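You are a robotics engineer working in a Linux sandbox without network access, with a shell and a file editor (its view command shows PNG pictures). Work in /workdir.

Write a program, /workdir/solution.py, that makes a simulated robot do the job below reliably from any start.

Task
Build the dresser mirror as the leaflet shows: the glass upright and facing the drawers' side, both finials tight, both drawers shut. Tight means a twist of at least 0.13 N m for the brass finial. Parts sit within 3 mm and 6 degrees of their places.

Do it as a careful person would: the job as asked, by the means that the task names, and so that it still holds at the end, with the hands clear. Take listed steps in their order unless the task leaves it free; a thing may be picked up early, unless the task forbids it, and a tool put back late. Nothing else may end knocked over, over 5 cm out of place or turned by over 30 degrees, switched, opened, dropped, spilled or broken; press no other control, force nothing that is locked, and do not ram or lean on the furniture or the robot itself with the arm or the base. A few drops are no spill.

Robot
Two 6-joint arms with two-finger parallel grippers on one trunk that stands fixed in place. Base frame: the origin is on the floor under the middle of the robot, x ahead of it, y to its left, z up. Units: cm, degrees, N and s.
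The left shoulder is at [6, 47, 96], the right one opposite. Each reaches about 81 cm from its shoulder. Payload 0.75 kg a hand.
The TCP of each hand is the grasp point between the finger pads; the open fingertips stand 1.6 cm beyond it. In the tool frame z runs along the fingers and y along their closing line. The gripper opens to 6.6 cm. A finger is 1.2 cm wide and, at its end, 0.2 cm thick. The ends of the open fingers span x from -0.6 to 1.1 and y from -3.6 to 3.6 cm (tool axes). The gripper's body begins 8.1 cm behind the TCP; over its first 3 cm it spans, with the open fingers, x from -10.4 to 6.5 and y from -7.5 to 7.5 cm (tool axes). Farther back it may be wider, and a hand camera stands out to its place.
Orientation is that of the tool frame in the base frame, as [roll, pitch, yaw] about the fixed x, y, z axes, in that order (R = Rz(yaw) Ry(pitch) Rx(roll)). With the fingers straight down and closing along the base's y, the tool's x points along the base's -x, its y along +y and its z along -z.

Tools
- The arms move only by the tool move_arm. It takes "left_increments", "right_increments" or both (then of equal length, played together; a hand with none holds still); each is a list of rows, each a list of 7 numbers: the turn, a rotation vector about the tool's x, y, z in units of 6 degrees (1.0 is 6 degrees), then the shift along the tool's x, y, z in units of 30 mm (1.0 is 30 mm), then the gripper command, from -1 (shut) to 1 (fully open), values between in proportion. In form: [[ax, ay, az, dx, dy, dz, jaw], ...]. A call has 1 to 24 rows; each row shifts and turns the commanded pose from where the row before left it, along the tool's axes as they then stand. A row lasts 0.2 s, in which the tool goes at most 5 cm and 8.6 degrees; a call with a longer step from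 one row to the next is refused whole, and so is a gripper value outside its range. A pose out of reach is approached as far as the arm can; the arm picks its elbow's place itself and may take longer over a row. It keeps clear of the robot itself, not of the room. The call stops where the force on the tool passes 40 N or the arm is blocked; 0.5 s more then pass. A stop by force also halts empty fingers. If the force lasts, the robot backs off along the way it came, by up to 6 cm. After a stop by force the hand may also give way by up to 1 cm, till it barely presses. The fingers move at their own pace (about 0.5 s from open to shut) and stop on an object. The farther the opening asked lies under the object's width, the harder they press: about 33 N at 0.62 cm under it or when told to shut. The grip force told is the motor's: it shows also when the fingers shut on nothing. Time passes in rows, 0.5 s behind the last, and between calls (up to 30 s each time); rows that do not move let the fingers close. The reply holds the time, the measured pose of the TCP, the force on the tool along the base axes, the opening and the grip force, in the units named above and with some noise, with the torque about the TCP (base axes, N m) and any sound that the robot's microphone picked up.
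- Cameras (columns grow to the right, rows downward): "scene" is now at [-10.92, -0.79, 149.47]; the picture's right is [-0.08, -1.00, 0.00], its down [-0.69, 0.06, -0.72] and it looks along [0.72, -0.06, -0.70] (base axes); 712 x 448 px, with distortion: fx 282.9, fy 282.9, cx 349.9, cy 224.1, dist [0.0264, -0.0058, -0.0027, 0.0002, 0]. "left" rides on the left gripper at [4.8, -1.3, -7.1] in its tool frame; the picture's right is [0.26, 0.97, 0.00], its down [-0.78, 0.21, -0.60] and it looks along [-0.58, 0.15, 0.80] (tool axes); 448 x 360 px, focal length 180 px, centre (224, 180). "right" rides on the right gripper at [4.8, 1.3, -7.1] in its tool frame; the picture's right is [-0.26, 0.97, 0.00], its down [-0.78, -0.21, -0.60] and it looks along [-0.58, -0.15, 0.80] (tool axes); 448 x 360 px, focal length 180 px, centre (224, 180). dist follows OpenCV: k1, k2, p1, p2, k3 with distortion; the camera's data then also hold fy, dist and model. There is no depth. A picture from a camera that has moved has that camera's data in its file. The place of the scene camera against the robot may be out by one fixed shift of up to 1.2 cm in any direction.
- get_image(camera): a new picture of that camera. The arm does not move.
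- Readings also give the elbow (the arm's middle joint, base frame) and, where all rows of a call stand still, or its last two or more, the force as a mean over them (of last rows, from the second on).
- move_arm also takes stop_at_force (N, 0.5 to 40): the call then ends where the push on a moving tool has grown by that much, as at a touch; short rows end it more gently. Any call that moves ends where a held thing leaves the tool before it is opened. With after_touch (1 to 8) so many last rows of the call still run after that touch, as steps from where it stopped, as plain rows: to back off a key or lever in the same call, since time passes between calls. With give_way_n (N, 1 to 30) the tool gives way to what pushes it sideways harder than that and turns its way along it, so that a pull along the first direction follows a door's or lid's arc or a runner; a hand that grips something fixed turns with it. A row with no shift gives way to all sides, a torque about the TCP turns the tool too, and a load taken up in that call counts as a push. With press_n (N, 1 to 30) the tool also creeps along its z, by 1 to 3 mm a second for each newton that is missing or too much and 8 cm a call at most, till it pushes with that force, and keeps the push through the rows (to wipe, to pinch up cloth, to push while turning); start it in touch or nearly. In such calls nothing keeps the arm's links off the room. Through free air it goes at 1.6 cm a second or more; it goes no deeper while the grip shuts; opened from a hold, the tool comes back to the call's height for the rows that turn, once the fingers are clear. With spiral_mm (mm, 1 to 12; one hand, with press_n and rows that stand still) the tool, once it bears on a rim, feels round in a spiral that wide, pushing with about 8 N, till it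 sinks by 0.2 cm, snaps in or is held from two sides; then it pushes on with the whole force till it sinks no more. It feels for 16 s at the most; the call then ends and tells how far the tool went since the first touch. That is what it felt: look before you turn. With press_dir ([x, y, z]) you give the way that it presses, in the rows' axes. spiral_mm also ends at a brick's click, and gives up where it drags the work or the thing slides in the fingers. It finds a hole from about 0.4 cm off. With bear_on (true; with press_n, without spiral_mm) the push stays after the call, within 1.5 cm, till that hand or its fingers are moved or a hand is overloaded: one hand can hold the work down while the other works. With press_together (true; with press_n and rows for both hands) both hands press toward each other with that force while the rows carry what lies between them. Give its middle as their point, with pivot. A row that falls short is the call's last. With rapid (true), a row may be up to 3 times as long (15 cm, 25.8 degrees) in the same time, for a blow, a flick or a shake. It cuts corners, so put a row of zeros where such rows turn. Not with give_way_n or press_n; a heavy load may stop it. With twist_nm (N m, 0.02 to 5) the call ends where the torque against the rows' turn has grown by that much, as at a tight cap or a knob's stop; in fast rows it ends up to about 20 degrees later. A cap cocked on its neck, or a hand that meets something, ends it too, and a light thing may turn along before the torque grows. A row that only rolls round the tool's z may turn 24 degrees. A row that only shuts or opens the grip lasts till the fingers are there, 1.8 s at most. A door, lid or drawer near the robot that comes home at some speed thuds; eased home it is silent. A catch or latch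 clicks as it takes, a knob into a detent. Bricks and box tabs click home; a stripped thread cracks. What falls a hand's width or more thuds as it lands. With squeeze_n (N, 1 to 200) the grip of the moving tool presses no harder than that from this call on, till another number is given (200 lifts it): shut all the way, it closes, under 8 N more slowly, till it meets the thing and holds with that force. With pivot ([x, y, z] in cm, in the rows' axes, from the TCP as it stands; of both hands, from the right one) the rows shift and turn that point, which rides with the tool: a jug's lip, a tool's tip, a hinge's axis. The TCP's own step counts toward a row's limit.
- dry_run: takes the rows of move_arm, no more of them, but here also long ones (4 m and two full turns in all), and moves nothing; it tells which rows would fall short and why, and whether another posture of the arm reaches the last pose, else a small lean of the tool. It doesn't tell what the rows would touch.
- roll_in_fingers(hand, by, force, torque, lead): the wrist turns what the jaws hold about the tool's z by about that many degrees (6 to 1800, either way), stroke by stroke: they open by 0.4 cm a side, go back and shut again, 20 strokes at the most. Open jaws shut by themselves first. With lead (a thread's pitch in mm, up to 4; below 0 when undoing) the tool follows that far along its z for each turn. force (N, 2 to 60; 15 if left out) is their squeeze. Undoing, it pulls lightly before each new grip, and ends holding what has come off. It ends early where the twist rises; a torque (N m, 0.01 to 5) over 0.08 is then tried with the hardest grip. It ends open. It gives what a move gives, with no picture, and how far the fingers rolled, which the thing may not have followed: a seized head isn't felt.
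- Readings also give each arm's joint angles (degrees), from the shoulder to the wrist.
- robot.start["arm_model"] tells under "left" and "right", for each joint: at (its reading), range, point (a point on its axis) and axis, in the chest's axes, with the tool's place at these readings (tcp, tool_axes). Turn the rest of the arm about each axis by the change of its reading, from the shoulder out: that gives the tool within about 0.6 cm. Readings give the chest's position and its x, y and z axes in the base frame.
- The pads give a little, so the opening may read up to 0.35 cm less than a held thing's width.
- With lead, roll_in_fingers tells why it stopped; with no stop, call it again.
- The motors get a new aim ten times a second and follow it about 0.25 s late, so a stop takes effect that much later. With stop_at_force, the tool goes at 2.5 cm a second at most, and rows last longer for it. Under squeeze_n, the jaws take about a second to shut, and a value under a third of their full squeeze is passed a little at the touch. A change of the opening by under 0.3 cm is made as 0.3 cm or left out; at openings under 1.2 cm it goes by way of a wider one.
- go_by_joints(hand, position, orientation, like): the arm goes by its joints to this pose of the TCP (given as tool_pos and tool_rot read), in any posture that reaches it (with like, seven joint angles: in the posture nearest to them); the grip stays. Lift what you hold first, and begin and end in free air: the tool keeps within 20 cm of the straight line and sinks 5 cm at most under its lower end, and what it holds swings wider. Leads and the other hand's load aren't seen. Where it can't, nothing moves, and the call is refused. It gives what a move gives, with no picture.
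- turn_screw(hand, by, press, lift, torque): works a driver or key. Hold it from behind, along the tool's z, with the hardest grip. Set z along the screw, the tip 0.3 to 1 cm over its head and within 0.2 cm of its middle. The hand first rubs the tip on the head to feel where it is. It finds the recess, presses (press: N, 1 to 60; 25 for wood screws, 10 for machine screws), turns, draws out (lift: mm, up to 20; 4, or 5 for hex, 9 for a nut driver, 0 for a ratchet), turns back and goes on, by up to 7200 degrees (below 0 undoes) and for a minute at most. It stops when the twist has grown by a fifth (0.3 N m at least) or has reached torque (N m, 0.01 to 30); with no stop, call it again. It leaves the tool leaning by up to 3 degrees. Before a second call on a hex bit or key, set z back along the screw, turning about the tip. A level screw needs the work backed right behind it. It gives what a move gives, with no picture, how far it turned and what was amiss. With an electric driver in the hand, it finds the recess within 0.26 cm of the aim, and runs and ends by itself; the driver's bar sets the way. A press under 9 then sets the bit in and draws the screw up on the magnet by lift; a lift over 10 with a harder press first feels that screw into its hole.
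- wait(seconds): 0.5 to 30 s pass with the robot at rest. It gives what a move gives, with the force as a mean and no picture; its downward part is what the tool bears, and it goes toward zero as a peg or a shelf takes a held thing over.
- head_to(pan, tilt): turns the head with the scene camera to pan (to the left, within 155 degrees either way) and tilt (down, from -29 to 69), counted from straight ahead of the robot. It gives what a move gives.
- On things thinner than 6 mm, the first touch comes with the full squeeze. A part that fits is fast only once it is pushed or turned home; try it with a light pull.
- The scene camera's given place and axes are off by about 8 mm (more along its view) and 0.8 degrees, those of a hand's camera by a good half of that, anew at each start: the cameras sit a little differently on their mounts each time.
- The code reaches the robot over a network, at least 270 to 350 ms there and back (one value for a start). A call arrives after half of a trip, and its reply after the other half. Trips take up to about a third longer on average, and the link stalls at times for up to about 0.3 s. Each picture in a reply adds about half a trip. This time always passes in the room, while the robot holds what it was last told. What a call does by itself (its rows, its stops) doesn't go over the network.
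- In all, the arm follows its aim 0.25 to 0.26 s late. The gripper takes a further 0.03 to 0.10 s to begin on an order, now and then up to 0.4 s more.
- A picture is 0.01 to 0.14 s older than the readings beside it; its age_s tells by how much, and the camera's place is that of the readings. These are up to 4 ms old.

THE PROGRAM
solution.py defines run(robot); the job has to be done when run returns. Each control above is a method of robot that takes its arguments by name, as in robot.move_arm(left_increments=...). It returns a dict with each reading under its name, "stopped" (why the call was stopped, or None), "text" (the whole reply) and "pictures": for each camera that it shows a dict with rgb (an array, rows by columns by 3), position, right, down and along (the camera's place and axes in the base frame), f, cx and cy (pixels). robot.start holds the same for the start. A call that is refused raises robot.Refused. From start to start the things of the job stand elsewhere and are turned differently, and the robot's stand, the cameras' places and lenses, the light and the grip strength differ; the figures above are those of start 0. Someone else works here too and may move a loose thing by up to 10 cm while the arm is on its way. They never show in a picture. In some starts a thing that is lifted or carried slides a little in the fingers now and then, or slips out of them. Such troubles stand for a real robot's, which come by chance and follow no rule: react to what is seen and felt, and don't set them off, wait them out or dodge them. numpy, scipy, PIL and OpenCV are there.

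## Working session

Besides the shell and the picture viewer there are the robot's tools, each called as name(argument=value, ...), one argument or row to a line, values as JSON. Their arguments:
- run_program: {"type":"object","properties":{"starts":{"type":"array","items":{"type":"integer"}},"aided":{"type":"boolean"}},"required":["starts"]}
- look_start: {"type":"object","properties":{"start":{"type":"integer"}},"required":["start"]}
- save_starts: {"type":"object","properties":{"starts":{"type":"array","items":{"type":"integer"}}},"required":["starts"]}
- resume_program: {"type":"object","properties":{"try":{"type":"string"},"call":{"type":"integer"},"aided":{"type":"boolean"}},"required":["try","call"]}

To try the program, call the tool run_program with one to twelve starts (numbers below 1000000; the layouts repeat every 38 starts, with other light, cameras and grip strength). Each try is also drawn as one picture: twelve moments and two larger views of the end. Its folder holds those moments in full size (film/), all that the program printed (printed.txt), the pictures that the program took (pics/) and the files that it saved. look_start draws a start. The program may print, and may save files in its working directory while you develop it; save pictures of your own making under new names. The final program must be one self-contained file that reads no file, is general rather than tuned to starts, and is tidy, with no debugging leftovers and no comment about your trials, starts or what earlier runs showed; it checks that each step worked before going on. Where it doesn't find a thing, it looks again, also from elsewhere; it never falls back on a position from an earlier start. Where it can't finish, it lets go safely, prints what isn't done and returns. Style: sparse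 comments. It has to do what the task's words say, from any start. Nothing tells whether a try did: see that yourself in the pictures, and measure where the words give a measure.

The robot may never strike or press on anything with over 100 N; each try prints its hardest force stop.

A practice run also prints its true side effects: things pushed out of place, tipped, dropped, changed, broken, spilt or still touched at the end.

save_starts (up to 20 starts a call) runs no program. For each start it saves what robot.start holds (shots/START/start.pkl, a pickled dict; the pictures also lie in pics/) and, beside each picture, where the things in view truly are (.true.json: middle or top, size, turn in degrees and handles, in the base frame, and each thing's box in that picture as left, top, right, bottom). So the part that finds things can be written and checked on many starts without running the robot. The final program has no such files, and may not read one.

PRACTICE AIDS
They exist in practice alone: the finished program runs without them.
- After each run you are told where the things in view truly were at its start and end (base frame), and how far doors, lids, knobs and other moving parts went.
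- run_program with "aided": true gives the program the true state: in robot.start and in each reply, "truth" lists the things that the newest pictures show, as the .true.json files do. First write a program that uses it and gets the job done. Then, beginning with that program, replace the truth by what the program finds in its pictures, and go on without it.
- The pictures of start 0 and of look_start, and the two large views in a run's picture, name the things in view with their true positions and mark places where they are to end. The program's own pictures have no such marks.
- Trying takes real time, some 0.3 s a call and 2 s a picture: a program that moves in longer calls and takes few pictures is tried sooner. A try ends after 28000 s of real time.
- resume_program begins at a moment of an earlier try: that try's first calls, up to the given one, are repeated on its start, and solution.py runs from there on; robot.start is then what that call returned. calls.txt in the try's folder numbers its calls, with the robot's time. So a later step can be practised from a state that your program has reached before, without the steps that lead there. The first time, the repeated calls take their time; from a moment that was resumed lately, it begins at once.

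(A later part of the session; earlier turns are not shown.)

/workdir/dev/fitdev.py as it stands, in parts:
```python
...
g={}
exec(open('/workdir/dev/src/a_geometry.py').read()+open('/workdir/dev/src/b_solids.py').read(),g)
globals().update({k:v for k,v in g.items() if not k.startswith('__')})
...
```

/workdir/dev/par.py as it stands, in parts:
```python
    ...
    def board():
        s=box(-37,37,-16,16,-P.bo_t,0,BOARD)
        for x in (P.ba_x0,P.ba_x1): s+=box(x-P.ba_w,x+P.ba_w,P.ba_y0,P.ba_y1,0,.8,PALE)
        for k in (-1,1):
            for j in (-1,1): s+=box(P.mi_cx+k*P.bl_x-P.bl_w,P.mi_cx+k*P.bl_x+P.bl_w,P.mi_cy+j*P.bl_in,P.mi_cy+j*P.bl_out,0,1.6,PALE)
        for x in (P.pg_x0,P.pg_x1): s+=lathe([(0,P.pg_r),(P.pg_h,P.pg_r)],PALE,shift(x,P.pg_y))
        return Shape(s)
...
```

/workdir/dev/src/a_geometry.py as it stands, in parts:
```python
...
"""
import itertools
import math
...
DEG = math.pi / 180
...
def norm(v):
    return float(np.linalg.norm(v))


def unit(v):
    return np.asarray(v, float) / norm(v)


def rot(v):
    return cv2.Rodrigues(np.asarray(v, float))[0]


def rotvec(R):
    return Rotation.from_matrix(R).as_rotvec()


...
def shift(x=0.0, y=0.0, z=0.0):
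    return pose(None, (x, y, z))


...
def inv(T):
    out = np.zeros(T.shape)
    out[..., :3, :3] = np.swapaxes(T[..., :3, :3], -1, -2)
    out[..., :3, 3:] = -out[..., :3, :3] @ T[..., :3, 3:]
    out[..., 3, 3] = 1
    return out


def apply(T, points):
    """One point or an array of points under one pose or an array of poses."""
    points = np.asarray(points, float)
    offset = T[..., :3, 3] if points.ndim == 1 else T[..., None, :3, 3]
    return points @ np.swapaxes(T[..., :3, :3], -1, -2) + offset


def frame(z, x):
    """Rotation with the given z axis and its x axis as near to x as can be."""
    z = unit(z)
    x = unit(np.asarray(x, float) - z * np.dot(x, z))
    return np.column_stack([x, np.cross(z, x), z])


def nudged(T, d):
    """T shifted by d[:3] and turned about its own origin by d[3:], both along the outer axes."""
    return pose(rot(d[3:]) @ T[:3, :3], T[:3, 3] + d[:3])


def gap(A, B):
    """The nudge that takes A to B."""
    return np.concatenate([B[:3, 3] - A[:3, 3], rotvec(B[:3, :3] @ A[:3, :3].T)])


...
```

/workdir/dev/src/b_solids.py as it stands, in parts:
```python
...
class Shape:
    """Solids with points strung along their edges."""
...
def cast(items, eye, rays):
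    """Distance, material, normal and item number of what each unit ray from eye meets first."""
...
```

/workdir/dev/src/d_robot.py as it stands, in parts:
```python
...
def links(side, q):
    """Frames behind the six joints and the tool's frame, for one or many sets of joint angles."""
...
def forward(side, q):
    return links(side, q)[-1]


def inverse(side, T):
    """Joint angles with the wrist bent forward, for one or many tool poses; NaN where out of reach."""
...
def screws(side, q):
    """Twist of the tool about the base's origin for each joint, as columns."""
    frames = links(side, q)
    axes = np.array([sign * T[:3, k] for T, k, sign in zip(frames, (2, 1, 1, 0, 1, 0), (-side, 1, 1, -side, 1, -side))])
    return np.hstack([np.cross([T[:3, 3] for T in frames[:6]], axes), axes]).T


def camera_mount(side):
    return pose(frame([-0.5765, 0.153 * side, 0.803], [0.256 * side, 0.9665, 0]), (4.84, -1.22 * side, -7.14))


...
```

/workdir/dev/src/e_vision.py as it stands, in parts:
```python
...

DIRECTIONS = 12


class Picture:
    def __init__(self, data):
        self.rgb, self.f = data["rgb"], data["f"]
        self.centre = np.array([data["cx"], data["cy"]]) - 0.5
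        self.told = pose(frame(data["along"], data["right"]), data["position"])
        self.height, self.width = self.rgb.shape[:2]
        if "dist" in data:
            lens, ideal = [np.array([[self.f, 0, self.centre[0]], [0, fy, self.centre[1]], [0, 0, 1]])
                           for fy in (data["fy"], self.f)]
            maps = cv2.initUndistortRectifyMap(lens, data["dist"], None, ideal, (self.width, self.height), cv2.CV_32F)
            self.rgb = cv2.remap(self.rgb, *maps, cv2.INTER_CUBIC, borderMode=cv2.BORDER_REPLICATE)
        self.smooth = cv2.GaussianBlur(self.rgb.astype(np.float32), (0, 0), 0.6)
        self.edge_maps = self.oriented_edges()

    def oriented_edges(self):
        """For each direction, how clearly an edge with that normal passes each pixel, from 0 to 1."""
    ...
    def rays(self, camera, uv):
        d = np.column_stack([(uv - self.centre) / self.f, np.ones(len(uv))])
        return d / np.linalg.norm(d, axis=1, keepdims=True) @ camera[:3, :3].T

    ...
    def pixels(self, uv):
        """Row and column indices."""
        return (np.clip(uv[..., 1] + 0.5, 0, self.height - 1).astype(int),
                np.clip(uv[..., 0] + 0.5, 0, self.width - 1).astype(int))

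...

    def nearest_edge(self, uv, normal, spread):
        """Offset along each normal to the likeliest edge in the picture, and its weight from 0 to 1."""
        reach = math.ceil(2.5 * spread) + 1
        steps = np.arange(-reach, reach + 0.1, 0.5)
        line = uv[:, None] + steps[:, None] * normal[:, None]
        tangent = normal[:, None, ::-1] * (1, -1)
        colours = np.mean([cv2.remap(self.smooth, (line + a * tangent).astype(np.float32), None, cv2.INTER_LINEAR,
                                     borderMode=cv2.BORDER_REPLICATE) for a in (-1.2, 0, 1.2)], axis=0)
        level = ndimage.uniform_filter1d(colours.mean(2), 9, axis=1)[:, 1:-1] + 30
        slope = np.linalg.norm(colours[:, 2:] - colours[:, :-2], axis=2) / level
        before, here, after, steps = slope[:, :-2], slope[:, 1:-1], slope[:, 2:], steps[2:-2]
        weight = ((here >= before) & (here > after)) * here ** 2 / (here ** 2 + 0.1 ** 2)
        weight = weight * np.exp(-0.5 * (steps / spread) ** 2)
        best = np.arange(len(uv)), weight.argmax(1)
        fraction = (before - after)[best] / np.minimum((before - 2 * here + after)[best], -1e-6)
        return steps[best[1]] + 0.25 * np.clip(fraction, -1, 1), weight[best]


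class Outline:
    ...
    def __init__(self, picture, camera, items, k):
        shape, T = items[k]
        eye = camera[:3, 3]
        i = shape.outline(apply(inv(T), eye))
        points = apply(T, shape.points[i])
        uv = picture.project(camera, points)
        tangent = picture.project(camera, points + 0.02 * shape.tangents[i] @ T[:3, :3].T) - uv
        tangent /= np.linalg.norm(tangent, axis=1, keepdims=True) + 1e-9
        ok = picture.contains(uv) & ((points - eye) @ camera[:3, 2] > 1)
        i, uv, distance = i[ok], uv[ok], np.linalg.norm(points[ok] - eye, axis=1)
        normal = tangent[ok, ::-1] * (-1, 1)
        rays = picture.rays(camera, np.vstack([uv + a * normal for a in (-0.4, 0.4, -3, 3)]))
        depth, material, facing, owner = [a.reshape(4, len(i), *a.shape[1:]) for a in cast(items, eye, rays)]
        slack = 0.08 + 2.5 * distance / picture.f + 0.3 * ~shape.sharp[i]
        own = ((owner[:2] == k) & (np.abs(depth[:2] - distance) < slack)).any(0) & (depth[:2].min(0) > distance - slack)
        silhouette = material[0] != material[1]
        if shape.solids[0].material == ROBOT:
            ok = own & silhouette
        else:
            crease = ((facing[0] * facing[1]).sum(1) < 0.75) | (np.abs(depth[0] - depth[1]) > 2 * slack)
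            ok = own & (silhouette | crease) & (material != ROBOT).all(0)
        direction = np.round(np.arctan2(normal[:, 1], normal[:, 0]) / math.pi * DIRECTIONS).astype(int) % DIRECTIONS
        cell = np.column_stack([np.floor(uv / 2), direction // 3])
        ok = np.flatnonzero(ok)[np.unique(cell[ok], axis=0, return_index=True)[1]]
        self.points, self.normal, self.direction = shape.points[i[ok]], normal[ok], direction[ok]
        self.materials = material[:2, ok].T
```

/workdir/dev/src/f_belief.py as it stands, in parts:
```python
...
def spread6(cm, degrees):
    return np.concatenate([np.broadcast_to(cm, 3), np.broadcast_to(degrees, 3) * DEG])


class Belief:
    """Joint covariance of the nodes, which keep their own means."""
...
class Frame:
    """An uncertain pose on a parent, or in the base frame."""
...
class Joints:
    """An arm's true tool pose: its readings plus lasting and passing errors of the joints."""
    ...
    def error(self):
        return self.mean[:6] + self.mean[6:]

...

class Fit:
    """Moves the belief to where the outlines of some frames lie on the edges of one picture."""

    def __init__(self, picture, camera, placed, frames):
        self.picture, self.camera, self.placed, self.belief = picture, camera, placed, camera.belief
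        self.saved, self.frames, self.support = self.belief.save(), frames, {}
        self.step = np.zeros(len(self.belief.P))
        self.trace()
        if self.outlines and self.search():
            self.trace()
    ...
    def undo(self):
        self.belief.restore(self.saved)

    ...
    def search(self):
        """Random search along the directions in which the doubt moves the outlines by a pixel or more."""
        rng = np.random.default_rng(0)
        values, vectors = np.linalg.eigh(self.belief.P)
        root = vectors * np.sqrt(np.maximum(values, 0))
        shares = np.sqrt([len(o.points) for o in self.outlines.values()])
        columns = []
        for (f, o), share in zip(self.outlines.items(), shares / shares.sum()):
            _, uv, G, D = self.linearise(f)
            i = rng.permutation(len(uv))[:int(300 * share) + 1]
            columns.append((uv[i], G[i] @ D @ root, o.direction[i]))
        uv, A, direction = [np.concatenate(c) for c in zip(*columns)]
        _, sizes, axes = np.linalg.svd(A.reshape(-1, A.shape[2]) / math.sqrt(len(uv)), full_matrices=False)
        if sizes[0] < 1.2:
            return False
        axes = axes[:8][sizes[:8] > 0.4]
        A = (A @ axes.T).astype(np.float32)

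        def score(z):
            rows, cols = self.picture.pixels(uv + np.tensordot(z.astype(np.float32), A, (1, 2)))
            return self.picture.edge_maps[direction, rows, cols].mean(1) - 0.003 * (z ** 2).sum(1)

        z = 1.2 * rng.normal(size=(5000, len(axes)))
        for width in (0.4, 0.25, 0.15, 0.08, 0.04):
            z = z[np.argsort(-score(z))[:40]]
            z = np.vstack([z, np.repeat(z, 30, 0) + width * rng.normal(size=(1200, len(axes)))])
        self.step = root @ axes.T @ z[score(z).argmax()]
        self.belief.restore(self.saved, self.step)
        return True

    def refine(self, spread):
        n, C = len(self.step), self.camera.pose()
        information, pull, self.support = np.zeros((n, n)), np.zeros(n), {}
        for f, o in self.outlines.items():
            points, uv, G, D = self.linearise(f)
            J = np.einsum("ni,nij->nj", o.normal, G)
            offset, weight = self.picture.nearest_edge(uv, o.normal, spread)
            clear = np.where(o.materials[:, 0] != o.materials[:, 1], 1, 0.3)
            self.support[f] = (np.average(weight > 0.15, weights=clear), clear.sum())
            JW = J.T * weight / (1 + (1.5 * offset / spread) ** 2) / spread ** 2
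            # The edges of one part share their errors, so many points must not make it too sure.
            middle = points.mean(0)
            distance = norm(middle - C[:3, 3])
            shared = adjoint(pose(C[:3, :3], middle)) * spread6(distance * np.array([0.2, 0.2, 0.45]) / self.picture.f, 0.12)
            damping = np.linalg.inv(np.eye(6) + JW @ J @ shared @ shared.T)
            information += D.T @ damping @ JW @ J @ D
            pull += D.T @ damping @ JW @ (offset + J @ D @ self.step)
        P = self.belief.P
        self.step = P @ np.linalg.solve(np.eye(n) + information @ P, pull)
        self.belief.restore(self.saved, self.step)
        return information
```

View /tmp/m1.png

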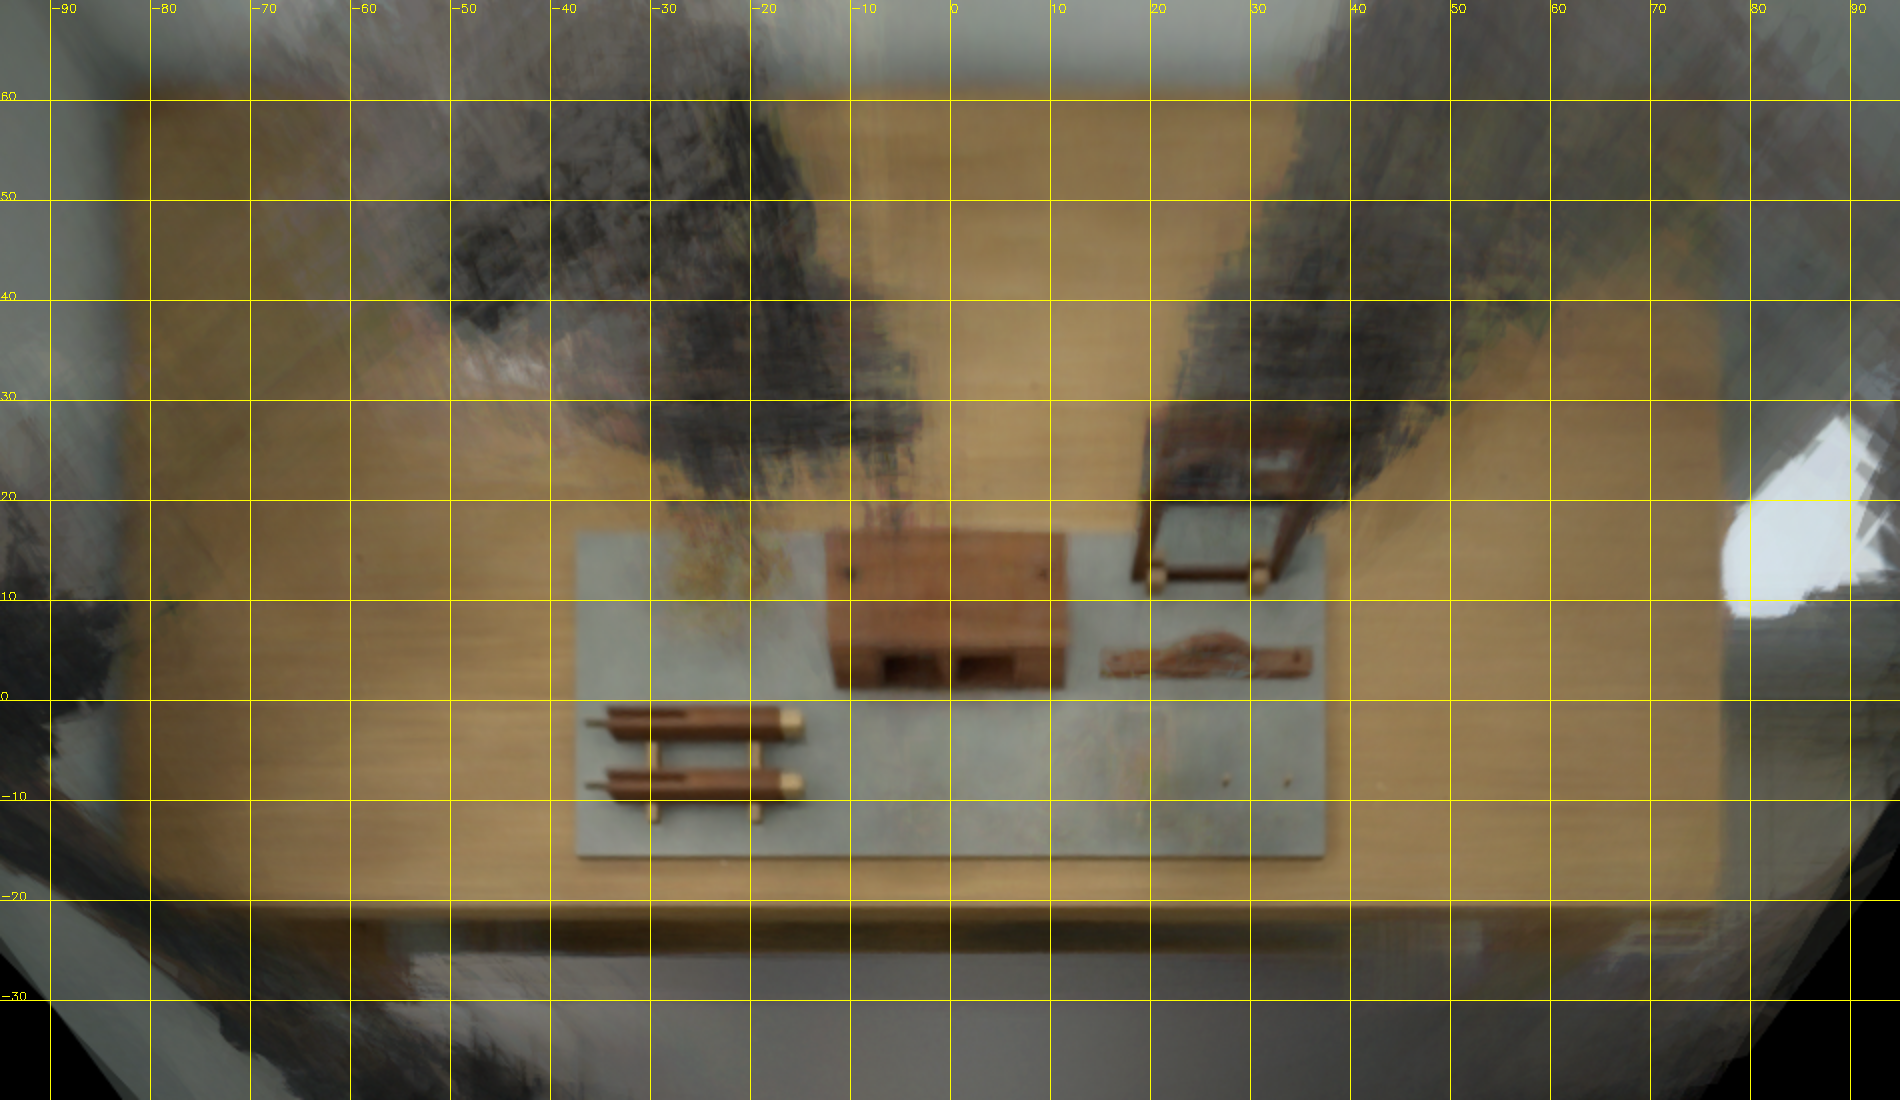

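View /tmp/m.png

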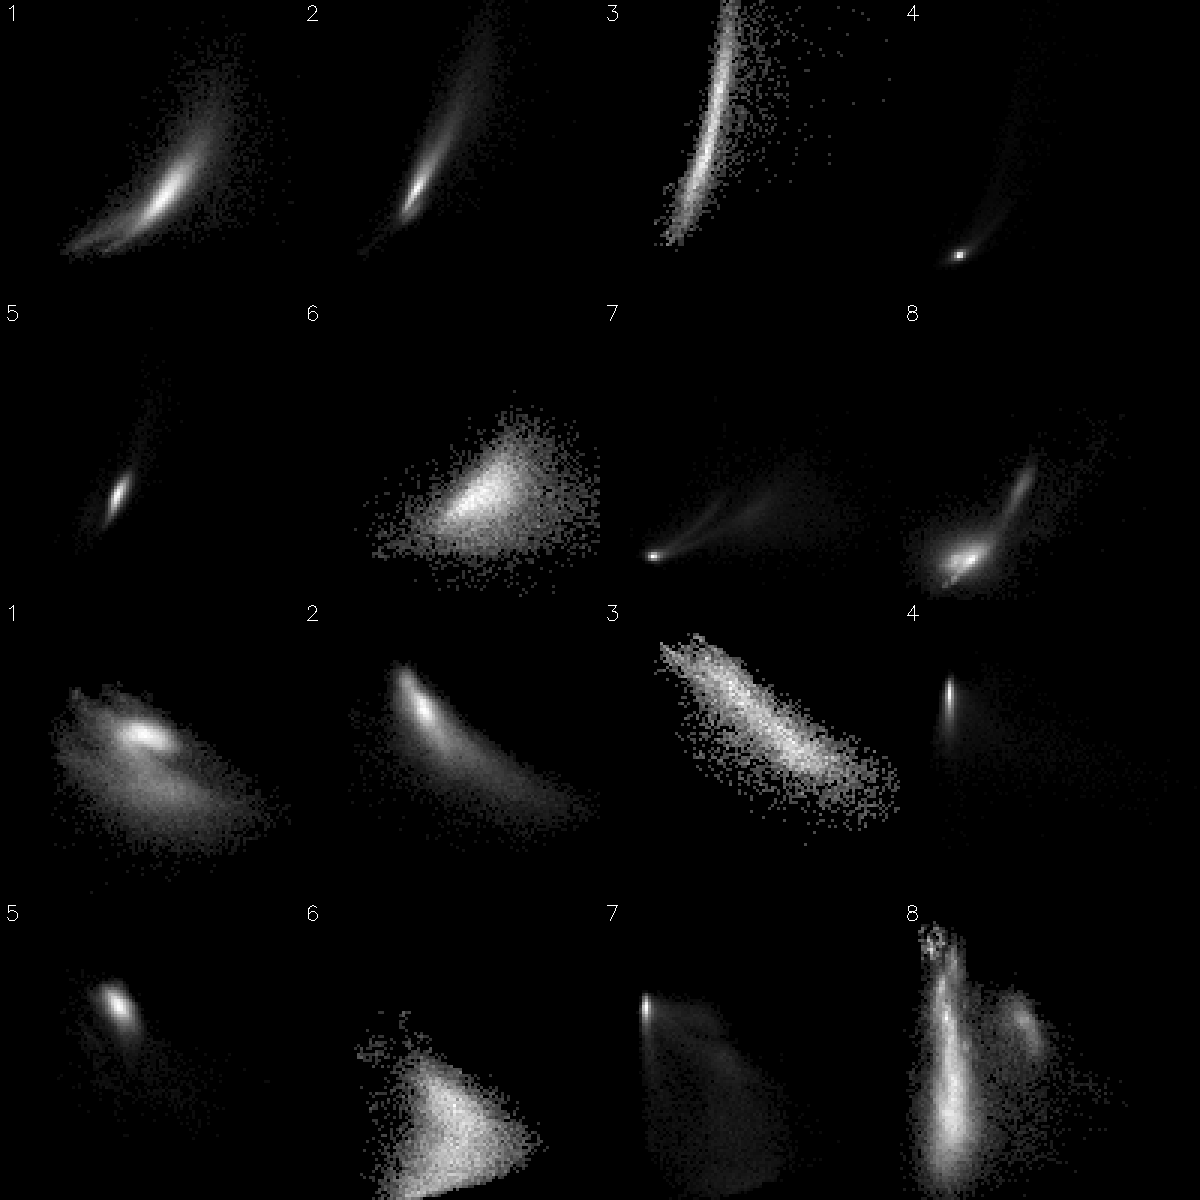

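```bash
cd /workdir/dev/src; python3 - <<'E'
s=open('e_vision.py').read()
s=s.replace('''DIRECTIONS = 12

''','''DIRECTIONS = 12
GREY, RED, BUFF, YELLOW, ANY = range(5)
HUE = np.array([ANY, RED, BUFF, YELLOW, GREY, BUFF, RED, ANY, GREY])


def soft_step(x):
    return 0.5 + 0.5 * np.tanh(x)

''')
s=s.replace('''        self.edge_maps = self.oriented_edges()
''','''        self.edge_maps, self.hues = self.oriented_edges(), None

    def sort_colours(self, white):
        """How likely each pixel is grey, red, buff or yellow, given the colour of the grey board."""
        L = np.log(cv2.GaussianBlur(self.smooth, (0, 0), 0.5) / np.float32(white) + 0.04)
        a, b = L[..., 0] - L[..., 1], L[..., 1] - L[..., 2]
        angle = np.arctan2(a, b) / DEG
        red, yellow = soft_step((angle - 43) / 4), soft_step((24.5 - angle) / 3)
        vivid = soft_step((a + b - 0.32 + 0.1 * red) / 0.08)
        self.hues = np.array([1 - vivid, vivid * red, vivid * (1 - red - yellow), vivid * yellow, 0 * a])

    def contrast(self, uv, inward, hue):
        """How much more of the hue lies just inside each edge point than just outside."""
        return self.hues[(hue, *self.pixels(uv + 1.6 * inward))] - self.hues[(hue, *self.pixels(uv - 1.6 * inward))]

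    def evidence(self, uv, direction, inward, hue):
        return self.edge_maps[(direction, *self.pixels(uv))] + 0.4 * self.contrast(uv, inward, hue)
''')
s=s.replace('''    def nearest_edge(self, uv, normal, spread):
        """Offset along each normal to the likeliest edge in the picture, and its weight from 0 to 1."""
        reach''','''    def nearest_edge(self, uv, normal, hue, spread):
        """Offset along each inward normal to the likeliest edge in the picture, and its weight from 0 to 1."""
        reach''')
s=s.replace('''        weight = weight * np.exp(-0.5 * (steps / spread) ** 2)
''','''        contrast = self.contrast(line[:, 2:-2], normal[:, None], hue[:, None])
        weight = weight * np.exp(-0.5 * (steps / spread) ** 2) * np.clip(0.5 + contrast, 0, 1)
''')
s=s.replace('''        own = ((owner[:2] == k) & (np.abs(depth[:2] - distance) < slack)).any(0) & (depth[:2].min(0) > distance - slack)
''','''        inner = (owner[:2] == k) & (np.abs(depth[:2] - distance) < slack)
        own = inner.any(0) & (depth[:2].min(0) > distance - slack)
''')
s=s.replace('''        self.points, self.normal, self.direction = shape.points[i[ok]], normal[ok], direction[ok]
        self.materials = material[:2, ok].T
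''','''        self.points, self.direction = shape.points[i[ok]], direction[ok]
        self.normal = np.where(inner[1, ok, None], normal[ok], -normal[ok])
        self.clearness = np.where(silhouette[ok], 1, 0.3)
        hues = HUE[material[:2, ok]]
        self.hue = np.where(hues[0] == hues[1], ANY, np.where(inner[1, ok], hues[1], hues[0]))
''')
open('e_vision.py','w').write(s)
s=open('f_belief.py').read()
s=s.replace('''            columns.append((uv[i], G[i] @ D @ root, o.direction[i]))
        uv, A, direction = [''','''            columns.append((uv[i], G[i] @ D @ root, o.direction[i], o.normal[i], o.hue[i]))
        uv, A, *kind = [''')
s=s.replace('''            rows, cols = self.picture.pixels(uv + np.tensordot(z.astype(np.float32), A, (1, 2)))
            return self.picture.edge_maps[direction, rows, cols].mean(1) - 0.003 * (z ** 2).sum(1)
''','''            return self.picture.evidence(uv + np.tensordot(z, A, (1, 2)), *kind).mean(1) - 0.004 * (z ** 2).sum(1)
''')
s=s.replace("A = (A @ axes.T).astype(np.float32)","A = A @ axes.T").replace("size=(5000, len","size=(4000, len")
s=s.replace('''nearest_edge(uv, o.normal, spread)
            clear = np.where(o.materials[:, 0] != o.materials[:, 1], 1, 0.3)
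            self.support[f] = (np.average(weight > 0.15, weights=clear), clear.sum())
''','''nearest_edge(uv, o.normal, o.hue, spread)
            self.support[f] = Support(np.average(weight > 0.1, weights=o.clearness), o.clearness.sum(),
                                      (self.picture.evidence(uv, o.direction, o.normal, o.hue) - 0.3).sum())
''')
s=s.replace('''class Fit:
''','''Support = collections.namedtuple("Support", "share amount merit")


class Fit:
''')
open('f_belief.py','w').write(s)
s=open('a_geometry.py').read().replace('import itertools','import collections\nimport itertools'); open('a_geometry.py','w').write(s)
E
cat > g_arm.py <<'E'
# ---------------------------------------------------------------- moving the arms

class Trouble(Exception):
    """A step could not be planned or did not work."""


class Arm:
    """Steers one arm by true joint angles, making up for its sag and friction."""

    def __init__(self, world, name):
        self.world, self.name, self.side = world, name, SIDES[name]
        belief = world.belief
        self.joints = Joints(belief, self.side)
        self.camera = Frame(belief, self.joints, camera_mount(self.side), spread6(0.3, 0.45))
        self.fingers = {s: Frame(belief, self.joints, np.eye(4), spread6((0.001, 0.02, 0.001), 0.001)) for s in BOTH}
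        self.aim, self.lead, self.trim = None, np.zeros(6), np.zeros((2, 6))
        self.jaw = self.opening = FULL_OPENING
        self.held = self.force = self.squeeze = None

    def take_reading(self, reply):
        R = Rotation.from_euler("xyz", reply[self.name + "_tool_rot"], degrees=True).as_matrix()
        coarse = np.radians(np.delete(reply[self.name + "_joint angles"], 2))
        fine = inverse(self.side, pose(R, reply[self.name + "_tool_pos"]))
        self.joints.take_reading(fine if np.abs(fine - coarse).max() < 1.5 * DEG else coarse)
        self.opening, self.squeeze = reply[self.name + "_grip_width"], reply[self.name + "_finger_force"]
        self.force = np.array(reply[self.name + "_contact_force"])
        for s, finger in self.fingers.items():
            finger.mean = shift(y=s * self.opening / 2)
        if self.aim is None:
            self.aim = self.joints.read - self.yielding(self.joints.read)[0]

    def angles(self):
        return self.joints.angles()

    def pose(self):
        return self.joints.pose()

    def yielding(self, q):
        """How far each joint sags under gravity, and how far it trails for friction."""
        frames, S = links(self.side, q), screws(self.side, q)
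        load = np.zeros(6)
        for joints, mass, point in ((2, 0.5, frames[2][:3, 3]), (3, 0.5, frames[3][:3, 3]),
                                    (6, 1.0, apply(frames[6], (0, 0, -10)))):
            load[:joints] -= mass / 30 * (S[2] + np.cross(S[3:].T, point)[:, 2])[:joints]
        return SAG * load, FRICTION + LOAD_FRICTION * np.abs(load)

    def rows_to(self, aim):
        """Rows that take the command to these joint angles."""
        step = inv(forward(self.side, self.aim)) @ forward(self.side, aim)
        turned = rotvec(step[:3, :3])
        if norm(turned) > 8.4 * DEG or norm(step[:3, 3]) > 4.9:
            return self.rows_to((self.aim + aim) / 2) + self.rows_to(aim)
        self.aim = aim
        return [[*(turned / (6 * DEG)).tolist(), *(step[:3, 3] / 3).tolist(), 2 * self.jaw / FULL_OPENING - 1]]

    def follow(self, path, still=0, **options):
        """Plays true joint angles, one set a row. Returns why the robot stopped early, or None."""
        rows, turning_point = [], self.joints.read
        for q in np.asarray(path) - self.joints.error():
            moves = (np.abs(q - turning_point) > 0.05 * DEG) | ((q - turning_point) * self.lead > 0)
            self.lead = np.where(moves, np.sign(q - turning_point), self.lead)
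            self.trim *= math.exp(-np.abs(q - turning_point).sum() / (90 * DEG))
            turning_point = np.where(moves, q, turning_point)
            sag, friction = self.yielding(q)
            rows += self.rows_to(q - sag + self.lead * friction + np.where(self.lead > 0, *self.trim))
        return self.play(rows + self.rows_to(self.aim) * still, **options)

    def play(self, rows, **options):
        for i in range(0, len(rows), 24):
            reply = self.world.call("move_arm", **{self.name + "_increments": rows[i:i + 24]}, **options)
            if reply["stopped"]:
                self.aim = self.joints.read
                return reply["stopped"]
        return None

    def learn(self, target):
        """Remembers how far the joints have missed target in free air, and returns that miss."""
        miss = np.clip(target - self.angles(), -DEG, DEG)
        self.trim += miss * np.where(np.array([self.lead > 0, self.lead <= 0]), 1, 0.4)
        return miss

    def settle(self, target, tolerance=0.1, point=(0, 0, 0)):
        """Corrects the joints until a point of the tool lies within tolerance of where target puts it."""
        goal = apply(forward(self.side, target), point)
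        for _ in range(6):
            miss = self.learn(target)
            if norm(apply(self.pose(), point) - goal) < tolerance and np.abs(miss).max() < 0.2 * DEG + 0.02 * tolerance:
                break
            self.follow([target - miss * 0.6, target - miss * 0.2, target], still=1)

    def paced(self, corners, cm=4.2, degrees=7.5):
        """Rows along straight pieces in joint space, starting and ending gently."""
        q = np.vstack([np.linspace(a, b, 12, endpoint=False) for a, b in zip(corners, corners[1:])] + [corners[-1]])
        T = forward(self.side, q)
        turned = Rotation.from_matrix((inv(T[:-1]) @ T[1:])[:, :3, :3]).magnitude()
        cost = np.max([np.linalg.norm(np.diff(T[:, :3, 3], axis=0), axis=1) / cm, turned / (degrees * DEG),
                       np.abs(np.diff(q, axis=0)).max(1) / (1.5 * degrees * DEG)], axis=0)
        way = np.concatenate([[0], np.cumsum(cost + 1e-9)])
        count = math.ceil(way[-1] + 2.5)
        speed = np.minimum(1, np.minimum(np.arange(1, count + 1) / 3, np.arange(count, 0, -1) / 4))
        marks = np.cumsum(speed) / speed.sum() * way[-1]
        return np.column_stack([np.interp(marks, way, column) for column in q.T])

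    def line(self, goal, cm=1.0, degrees=5.0, start=None):
        """Rows of true joint angles along the straight way to a tool pose."""
        start = self.pose() if start is None else start
        d = gap(start, goal)
        count = math.ceil(max(norm(d[:3]) / cm, norm(d[3:]) / (degrees * DEG), 1))
        marks = [*(np.arange(1, count + 1) - 0.35) / count, 1]
        path = inverse(self.side, np.array([nudged(start, d * t) for t in marks]))
        if np.isnan(path).any() or np.abs(np.diff(np.vstack([inverse(self.side, start), path]), axis=0)).max() > 1:
            raise Trouble(f"the {self.name} arm cannot reach along its way")
        return path

    def set_jaw(self, opening, **options):
        self.jaw = float(np.clip(opening, 0, FULL_OPENING))
        self.play(self.rows_to(self.aim) * 2, **options)


SAG = np.radians([0, 0.3, 0.25, 1.0, 0.7, 0])
FRICTION = np.radians([0.12, 0.35, 0.1, 0.12, 0.15, 0.12])
LOAD_FRICTION = np.radians([0, 0.17, 0.1, 0, 0, 0])


E
cat > i_world.py <<'E'
# ---------------------------------------------------------------- the scene

TABLE_SHAPE = Shape(box(-82, 77, -20.4, 60, -4, -BOARD_THICKNESS, TABLE), 50)


class Part(Frame):
    def __init__(self, belief, kind):
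        super().__init__(belief, None, np.eye(4), np.zeros(6))
        self.kind, self.shape = kind, SHAPES[kind]
        self.known = self.fitted = False


class World:
    """The robot's readings and pictures, and all that follows from them."""

    def __init__(self, robot):
        self.robot, self.belief = robot, Belief()
        self.arms = [Arm(self, name) for name in SIDES]
        self.left, self.right = self.arms
        self.head = Frame(self.belief, None, np.eye(4), spread6((0.7, 0.7, 1.0), 0.7))
        self.head_told = np.eye(4)
        self.board = Part(self.belief, "board")
        kinds = ["plinth", "mirror", "upright", "upright", "rail", "drawer", "drawer", "finial", "finial"]
        self.parts = [Part(self.belief, kind) for kind in kinds]
        self.white = {}
        for arm in self.arms:
            arm.take_reading(robot.start)

    def call(self, name, **arguments):
        reply = getattr(self.robot, name)(**arguments)
        for arm in self.arms:
            if arm.name + "_tool_pos" in reply:
                arm.take_reading(reply)
        return reply

    def of_kind(self, kind):
        return [p for p in self.parts if p.kind == kind]

    def known(self):
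        return [p for p in [self.board] + self.parts if p.known]

    def placed(self):
        """All that pictures can show: the frames, and beside them their shapes with poses."""
        pairs = [(p, (p.shape, p.pose())) for p in self.known()]
        if self.board.known:
            pairs.append((None, (TABLE_SHAPE, self.board.pose())))
        for arm in self.arms:
            frames = links(arm.side, arm.angles())
            pairs += [(None, (HAND_SHAPE, frames[6])), (None, (FOREARM_SHAPE, frames[3]))]
            for s, finger in arm.fingers.items():
                T = frames[6] @ finger.mean
                pairs += [(finger, (FINGERS[s], T)), (None, (KNUCKLES[s], T))]
        return tuple(map(list, zip(*pairs)))

    def shoot(self, arm=None):
        """A new picture from that arm's camera, or from the head's."""
        name = arm.name if arm else "scene"
        picture = Picture(self.call("get_image", camera=name)["pictures"][name])
        picture.camera = arm.camera if arm else self.head
        if not arm:
            self.head.mean = picture.told @ inv(self.head_told) @ self.head.mean
            self.head_told = picture.told
        self.balance(picture)
        return picture

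    def balance(self, picture):
        """Sorts the picture's colours, with the board as the measure of grey."""
        C = picture.camera.pose()
        uv = np.mgrid[6:picture.width:12, 6:picture.height:12].reshape(2, -1).T
        material = cast(self.placed()[1], C[:3, 3], picture.rays(C, uv))[1]
        colours = picture.smooth[picture.pixels(uv[material == BOARD])]
        white = self.white.get(picture.camera, np.array([101.0, 105.0, 95.0]))
        tint = np.log((colours + 4) / white)
        colours = colours[np.ptp(tint, axis=1) < 0.25]
        if len(colours) >= 30:
            white = self.white[picture.camera] = np.median(colours, axis=0)
        picture.sort_colours(white)

    def fit(self, picture, frames):
        return Fit(picture, picture.camera, self.placed, frames)

    def absorb(self, picture):
        """Updates the belief from all known parts in the picture; returns those that are not where expected."""
        frames, amiss = self.known(), []
        while True:
            fit = self.fit(picture, frames)
            poor = [f for f, s in fit.support.items() if s.share < 0.5]
            if not poor:
                return amiss
            fit.undo()
            worst = min(poor, key=lambda f: fit.support[f].share)
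            frames.remove(worst)
            if fit.support[worst].amount > 25:
                amiss.append(worst)


E
cd ..; cat > hooks.py <<'E'
# ---- dev only
import pickle, time
np.set_printoptions(precision=2,suppress=True,linewidth=200)
LOG=open('log.txt','w'); EVENTS=[]
def say(*a): print(*a,file=LOG,flush=True)
def deg6(d): return np.round(d/[1,1,1,DEG,DEG,DEG],2)
def truth_items(tr):
    out=[]; by=[t for t in tr if 'board' in t['name']]; byaw=by[0]['yaw']*DEG
    for t in tr:
        n=t['name'].split()[-1]; c=np.array(t['centre'],float); B=pose(rot(Z*t['yaw']*DEG),[c[0],c[1],74.9])
        if n in('plinth','rail','mirror','board'): out.append((n,B))
        if n=='drawer' and t['tilt']==0: out.append((n,B@shift(0,-3.25,0)))
        if n=='upright': out.append((n,pose(frame(rot(Z*byaw)@-X,Z),c)@shift(z=-8.45)))
    return out
def from_truth(w,tr):
    for n,T in truth_items(tr):
        p=w.board if n=='board' else [p for p in w.of_kind(n) if not p.known][0]
        p.reset(None,T,spread6([.04,.04,.03],[.1,.1,.3]) if n!='upright' else spread6([.03,.1,.1],[.4,.1,.1])); p.known=True
E
cat > ex5.py <<'E'
def run(robot):
    w=World(robot); from_truth(w,robot.start['truth']); rng=np.random.default_rng(int(w.board.mean[0,3]*10+w.board.mean[1,3]+100))
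    log=[]; pics=[]
    for arm in w.arms:
        pic=w.shoot(arm); w.fit(pic,list(arm.fingers.values())); w.absorb(pic)
    def reset(arm,q):
        T=forward(arm.side,q)
        r=w.call('go_by_joints',hand=arm.name,position=T[:3,3].tolist(),orientation=Rotation.from_matrix(T[:3,:3]).as_euler('xyz',degrees=True).tolist(),like=np.insert(np.degrees(q),2,0).tolist())
        arm.aim=q; return r
    REST=np.radians([-5,-25,110,0,85,0])
    for arm in w.arms: reset(arm,REST)
    def rec(arm,tag,target):
        log.append(dict(tag=tag,side=arm.side,aim=arm.aim,read=arm.joints.read,lead=arm.lead,target=target-arm.joints.error(),F=arm.force))
    def snap(arm,tag):
        name=arm.name; r=w.call('get_image',camera=name); pic=Picture(r['pictures'][name]); pic.camera=arm.camera; w.balance(pic)
        T0=arm.camera.pose(); bad=w.absorb(pic); say(tag,deg6(gap(T0,arm.camera.pose())),[p.kind for p in bad],np.degrees(arm.joints.mean))
        pics.append((tag,name,{k:v for k,v in r.items() if k!='pictures'},r['pictures'][name],arm.lead,arm.camera.pose(),arm.camera.mean))
    for arm in w.arms:
        s=arm.side
        for rep in range(9):
            while True:
                p=np.array([rng.uniform(30,56),s*rng.uniform(-5,34),rng.uniform(95,104)])
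                z=unit([rng.uniform(-.2,1),-s*rng.uniform(-.3,1),-1]); a=rng.uniform(-3.14,3.14)
                T=pose(frame(z,[math.cos(a),math.sin(a),0]),p); q=inverse(s,T)
                c=inv(w.board.pose())@T@arm.camera.mean; d=c[:3,:3]@[0,-.4,1]; hit=c[:3,3]-d*c[2,3]/d[2]
                way=forward(s,np.linspace(arm.angles(),q,20))
                if not np.isnan(q).any() and d[2]<-.6 and abs(hit[0])<30 and abs(hit[1])<12 and q[4]>.35 and q[2]>.5 and abs(q[3])<1.3 and abs(q[5])<2.8 and q[4]<2.05 and apply(way,[[0,0,2],[-11,0,-9]])[...,2].min()>92: break
            arm.follow(arm.paced([arm.angles(),q]),still=2); rec(arm,'far',q)
            arm.settle(q); rec(arm,'settled',q); snap(arm,'a')
            for k in range(4):
                d=np.radians(rng.choice([-1,1],6)*[1.5,1.5,2,2,2,2]) if k%2==0 else -d
                q=q+d; arm.follow(np.linspace(arm.angles(),q,7)[1:],still=3); rec(arm,'slow',q); arm.learn(q)
                if k<2 and rep%2==0: snap(arm,'b')
            for k in range(2):
                T=nudged(arm.pose(),np.r_[rng.normal(size=3)*.25,rng.normal(size=3)*.01]); path=arm.line(T); q=path[-1]
                arm.follow(path,still=1); errs=[]
                for i in range(4):
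                    rec(arm,f'fine{i}',q); errs.append(norm(gap(arm.pose(),T)[:3])); miss=arm.learn(q)
                    if i<3: arm.follow([q-miss*.6,q-miss*.2,q],still=1)
                say('fine',np.array(errs))
        arm.follow(arm.paced([arm.angles(),REST]))
        pickle.dump((log,pics),open('log.pkl','wb'))
E
cat src/*.py hooks.py ex5.py > ../solution.py; python3 -c "
exec(open('/workdir/solution.py').read())"; rm -f log.txt
```

```text
(no output)
```

run_program(
  starts=[1,2,4,6,8,11],
  aided=true,
)

```text
start 1: the program ran to its end; ended at 684 s after 348 calls; force stops 0; side effects: none; picture: runs/008_start1/film.png
truly, at the start (base frame, cm): mirror plinth middle [52.0, 0.0, 77.8], turned -90.0 degrees; mirror upright middle [36.5, 24.5, 76.8], turned -56.0 degrees; trinket drawer middle [53.8, 20.7, 76.7], turned 23.0 degrees; mirror upright middle [42.5, 24.5, 76.8], turned -56.0 degrees; trinket drawer middle [37.1, -10.8, 76.7], turned -154.0 degrees; framed mirror middle [58.5, -25.0, 82.0], turned -90.0 degrees; crest rail middle [46.6, -33.6, 76.7], turned -79.0 degrees; brass finial middle [34.4, -25.9, 76.1], turned -110.0 degrees; brass finial middle [35.9, -31.4, 76.1], turned 179.0 degrees; mirror project board middle [47.0, 0.0, 75.2], turned -90.0 degrees
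truly, at the end (base frame, cm): mirror plinth middle [52.0, 0.0, 77.8], turned -90.0 degrees; mirror upright middle [36.5, 24.5, 76.8], turned -56.0 degrees; trinket drawer middle [53.8, 20.7, 76.7], turned 23.0 degrees; mirror upright middle [42.5, 24.5, 76.8], turned -56.0 degrees; trinket drawer middle [37.1, -10.8, 76.7], turned -154.0 degrees; framed mirror middle [58.5, -25.0, 82.0], turned -90.0 degrees; crest rail middle [46.6, -33.6, 76.7], turned -79.0 degrees; brass finial middle [34.4, -25.9, 76.1], turned -110.0 degrees; brass finial middle [35.9, -31.4, 76.1], turned 179.0 degrees

start 2: the program ran to its end; ended at 664 s after 348 calls; force stops 0; side effects: none; picture: runs/008_start2/film.png
truly, at the start (base frame, cm): mirror plinth middle [52.0, 5.0, 77.8], turned -90.0 degrees; mirror upright middle [36.5, 29.4, 76.8], turned -57.0 degrees; trinket drawer middle [58.9, 27.2, 76.7], turned -121.0 degrees; mirror upright middle [42.5, 29.4, 76.8], turned -57.0 degrees; trinket drawer middle [34.3, -2.2, 76.7], turned 60.0 degrees; framed mirror middle [58.5, -20.0, 82.0], turned -90.0 degrees; crest rail middle [47.9, -18.6, 76.7], turned 89.0 degrees; brass finial middle [31.9, -18.8, 76.1], turned 33.0 degrees; brass finial middle [32.4, -13.3, 76.1], turned -37.0 degrees; mirror project board middle [47.0, 5.0, 75.2], turned -90.0 degrees
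truly, at the end (base frame, cm): mirror plinth middle [52.0, 5.0, 77.8], turned -90.0 degrees; mirror upright middle [36.5, 29.4, 76.8], turned -57.0 degrees; trinket drawer middle [58.9, 27.2, 76.7], turned -121.0 degrees; mirror upright middle [42.5, 29.4, 76.8], turned -57.0 degrees; trinket drawer middle [34.3, -2.2, 76.7], turned 60.0 degrees; framed mirror middle [58.5, -20.0, 82.0], turned -90.0 degrees; crest rail middle [47.9, -18.6, 76.7], turned 89.0 degrees; brass finial middle [31.9, -18.8, 76.1], turned 33.0 degrees; brass finial middle [32.4, -13.3, 76.1], turned -37.0 degrees

start 4: the program ran to its end; ended at 694 s after 350 calls; force stops 0; side effects: none; picture: runs/008_start4/film.png
truly, at the start (base frame, cm): mirror plinth middle [52.1, -0.2, 77.8], turned -92.0 degrees; mirror upright middle [37.4, 24.7, 76.8], turned -54.0 degrees; trinket drawer middle [58.1, 24.8, 76.7], turned 105.0 degrees; mirror upright middle [43.4, 24.5, 76.8], turned -54.0 degrees; trinket drawer middle [35.4, 1.5, 76.7], turned -90.0 degrees; framed mirror middle [57.9, -25.4, 82.0], turned -92.0 degrees; crest rail middle [40.3, -22.7, 76.7], turned -172.0 degrees; brass finial middle [31.4, -30.6, 76.1], turned -2.0 degrees; brass finial middle [42.6, -10.2, 76.1], turned 88.0 degrees; mirror project board middle [47.1, -0.1, 75.2], turned -92.0 degrees
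truly, at the end (base frame, cm): mirror plinth middle [52.1, -0.2, 77.8], turned -92.0 degrees; mirror upright middle [37.4, 24.7, 76.8], turned -54.0 degrees; trinket drawer middle [58.1, 24.8, 76.7], turned 105.0 degrees; mirror upright middle [43.4, 24.5, 76.8], turned -54.0 degrees; trinket drawer middle [35.4, 1.5, 76.7], turned -90.0 degrees; framed mirror middle [57.9, -25.4, 82.0], turned -92.0 degrees; crest rail middle [40.3, -22.7, 76.7], turned -172.0 degrees; brass finial middle [31.4, -30.6, 76.1], turned -2.0 degrees; brass finial middle [42.6, -10.2, 76.1], turned 88.0 degrees

start 6: the program ran to its end; ended at 691 s after 370 calls; force stops 0; side effects: none; picture: runs/008_start6/film.png
truly, at the start (base frame, cm): mirror plinth middle [56.3, 5.2, 77.8], turned -93.0 degrees; mirror upright middle [42.2, 30.4, 76.8], turned -43.0 degrees; trinket drawer middle [58.5, 25.2, 76.7], turned -15.0 degrees; mirror upright middle [48.2, 30.1, 76.8], turned -43.0 degrees; trinket drawer middle [41.1, -12.5, 76.7], turned -93.0 degrees; framed mirror middle [61.4, -20.2, 82.0], turned -93.0 degrees; crest rail middle [52.4, -19.7, 76.7], turned -93.0 degrees; brass finial middle [46.3, -5.9, 76.1], turned -17.0 degrees; brass finial middle [57.1, -28.4, 76.1], turned 106.0 degrees; mirror project board middle [51.3, 5.4, 75.2], turned -93.0 degrees
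truly, at the end (base frame, cm): mirror plinth middle [56.3, 5.2, 77.8], turned -93.0 degrees; mirror upright middle [42.2, 30.4, 76.8], turned -43.0 degrees; trinket drawer middle [58.5, 25.2, 76.7], turned -15.0 degrees; mirror upright middle [48.2, 30.1, 76.8], turned -43.0 degrees; trinket drawer middle [41.1, -12.5, 76.7], turned -93.0 degrees; framed mirror middle [61.4, -20.2, 82.0], turned -93.0 degrees; crest rail middle [52.4, -19.7, 76.7], turned -93.0 degrees; brass finial middle [46.3, -5.9, 76.1], turned -17.0 degrees; brass finial middle [57.1, -28.4, 76.1], turned 106.0 degrees

start 8: the program ran to its end; ended at 681 s after 353 calls; force stops 0; side effects: none; picture: runs/008_start8/film.png
truly, at the start (base frame, cm): mirror plinth middle [57.3, 0.6, 77.8], turned -89.0 degrees; mirror upright middle [41.5, 24.9, 76.8], turned -47.0 degrees; trinket drawer middle [65.1, 25.7, 76.7], turned 19.0 degrees; mirror upright middle [47.5, 25.0, 76.8], turned -47.0 degrees; trinket drawer middle [40.7, -10.9, 76.7], turned 64.0 degrees; framed mirror middle [64.2, -24.3, 82.0], turned -89.0 degrees; crest rail middle [54.6, -33.1, 76.7], turned -122.0 degrees; brass finial middle [52.3, -13.9, 76.1], turned -91.0 degrees; brass finial middle [38.1, -31.4, 76.1], turned -162.0 degrees; mirror project board middle [52.3, 0.6, 75.2], turned -89.0 degrees
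truly, at the end (base frame, cm): mirror plinth middle [57.3, 0.6, 77.8], turned -89.0 degrees; mirror upright middle [41.5, 24.9, 76.8], turned -47.0 degrees; trinket drawer middle [65.1, 25.7, 76.7], turned 19.0 degrees; mirror upright middle [47.5, 25.0, 76.8], turned -47.0 degrees; trinket drawer middle [40.7, -10.9, 76.7], turned 64.0 degrees; framed mirror middle [64.2, -24.3, 82.0], turned -89.0 degrees; crest rail middle [54.6, -33.1, 76.7], turned -122.0 degrees; brass finial middle [52.3, -13.9, 76.1], turned -91.0 degrees; brass finial middle [38.1, -31.4, 76.1], turned -162.0 degrees

start 11: the program ran to its end; ended at 680 s after 352 calls; force stops 0; side effects: none; picture: runs/008_start11/film.png
truly, at the start (base frame, cm): mirror plinth middle [51.2, 6.4, 77.8], turned -93.0 degrees; mirror upright middle [36.8, 31.6, 76.8], turned -49.0 degrees; trinket drawer middle [53.8, 25.5, 76.7], turned -63.0 degrees; mirror upright middle [42.8, 31.3, 76.8], turned -49.0 degrees; trinket drawer middle [39.1, -13.2, 76.7], turned -98.0 degrees; framed mirror middle [56.5, -18.8, 82.0], turned -93.0 degrees; crest rail middle [47.6, -18.4, 76.7], turned -93.0 degrees; brass finial middle [34.3, 6.9, 76.1], turned -4.0 degrees; brass finial middle [41.7, -26.9, 76.1], turned -53.0 degrees; mirror project board middle [46.2, 6.7, 75.2], turned -93.0 degrees
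truly, at the end (base frame, cm): mirror plinth middle [51.2, 6.4, 77.8], turned -93.0 degrees; mirror upright middle [36.8, 31.6, 76.8], turned -49.0 degrees; trinket drawer middle [53.8, 25.5, 76.7], turned -63.0 degrees; mirror upright middle [42.8, 31.3, 76.8], turned -49.0 degrees; trinket drawer middle [39.1, -13.2, 76.7], turned -98.0 degrees; framed mirror middle [56.5, -18.8, 82.0], turned -93.0 degrees; crest rail middle [47.6, -18.4, 76.7], turned -93.0 degrees; brass finial middle [34.3, 6.9, 76.1], turned -4.0 degrees; brass finial middle [41.7, -26.9, 76.1], turned -53.0 degrees
```

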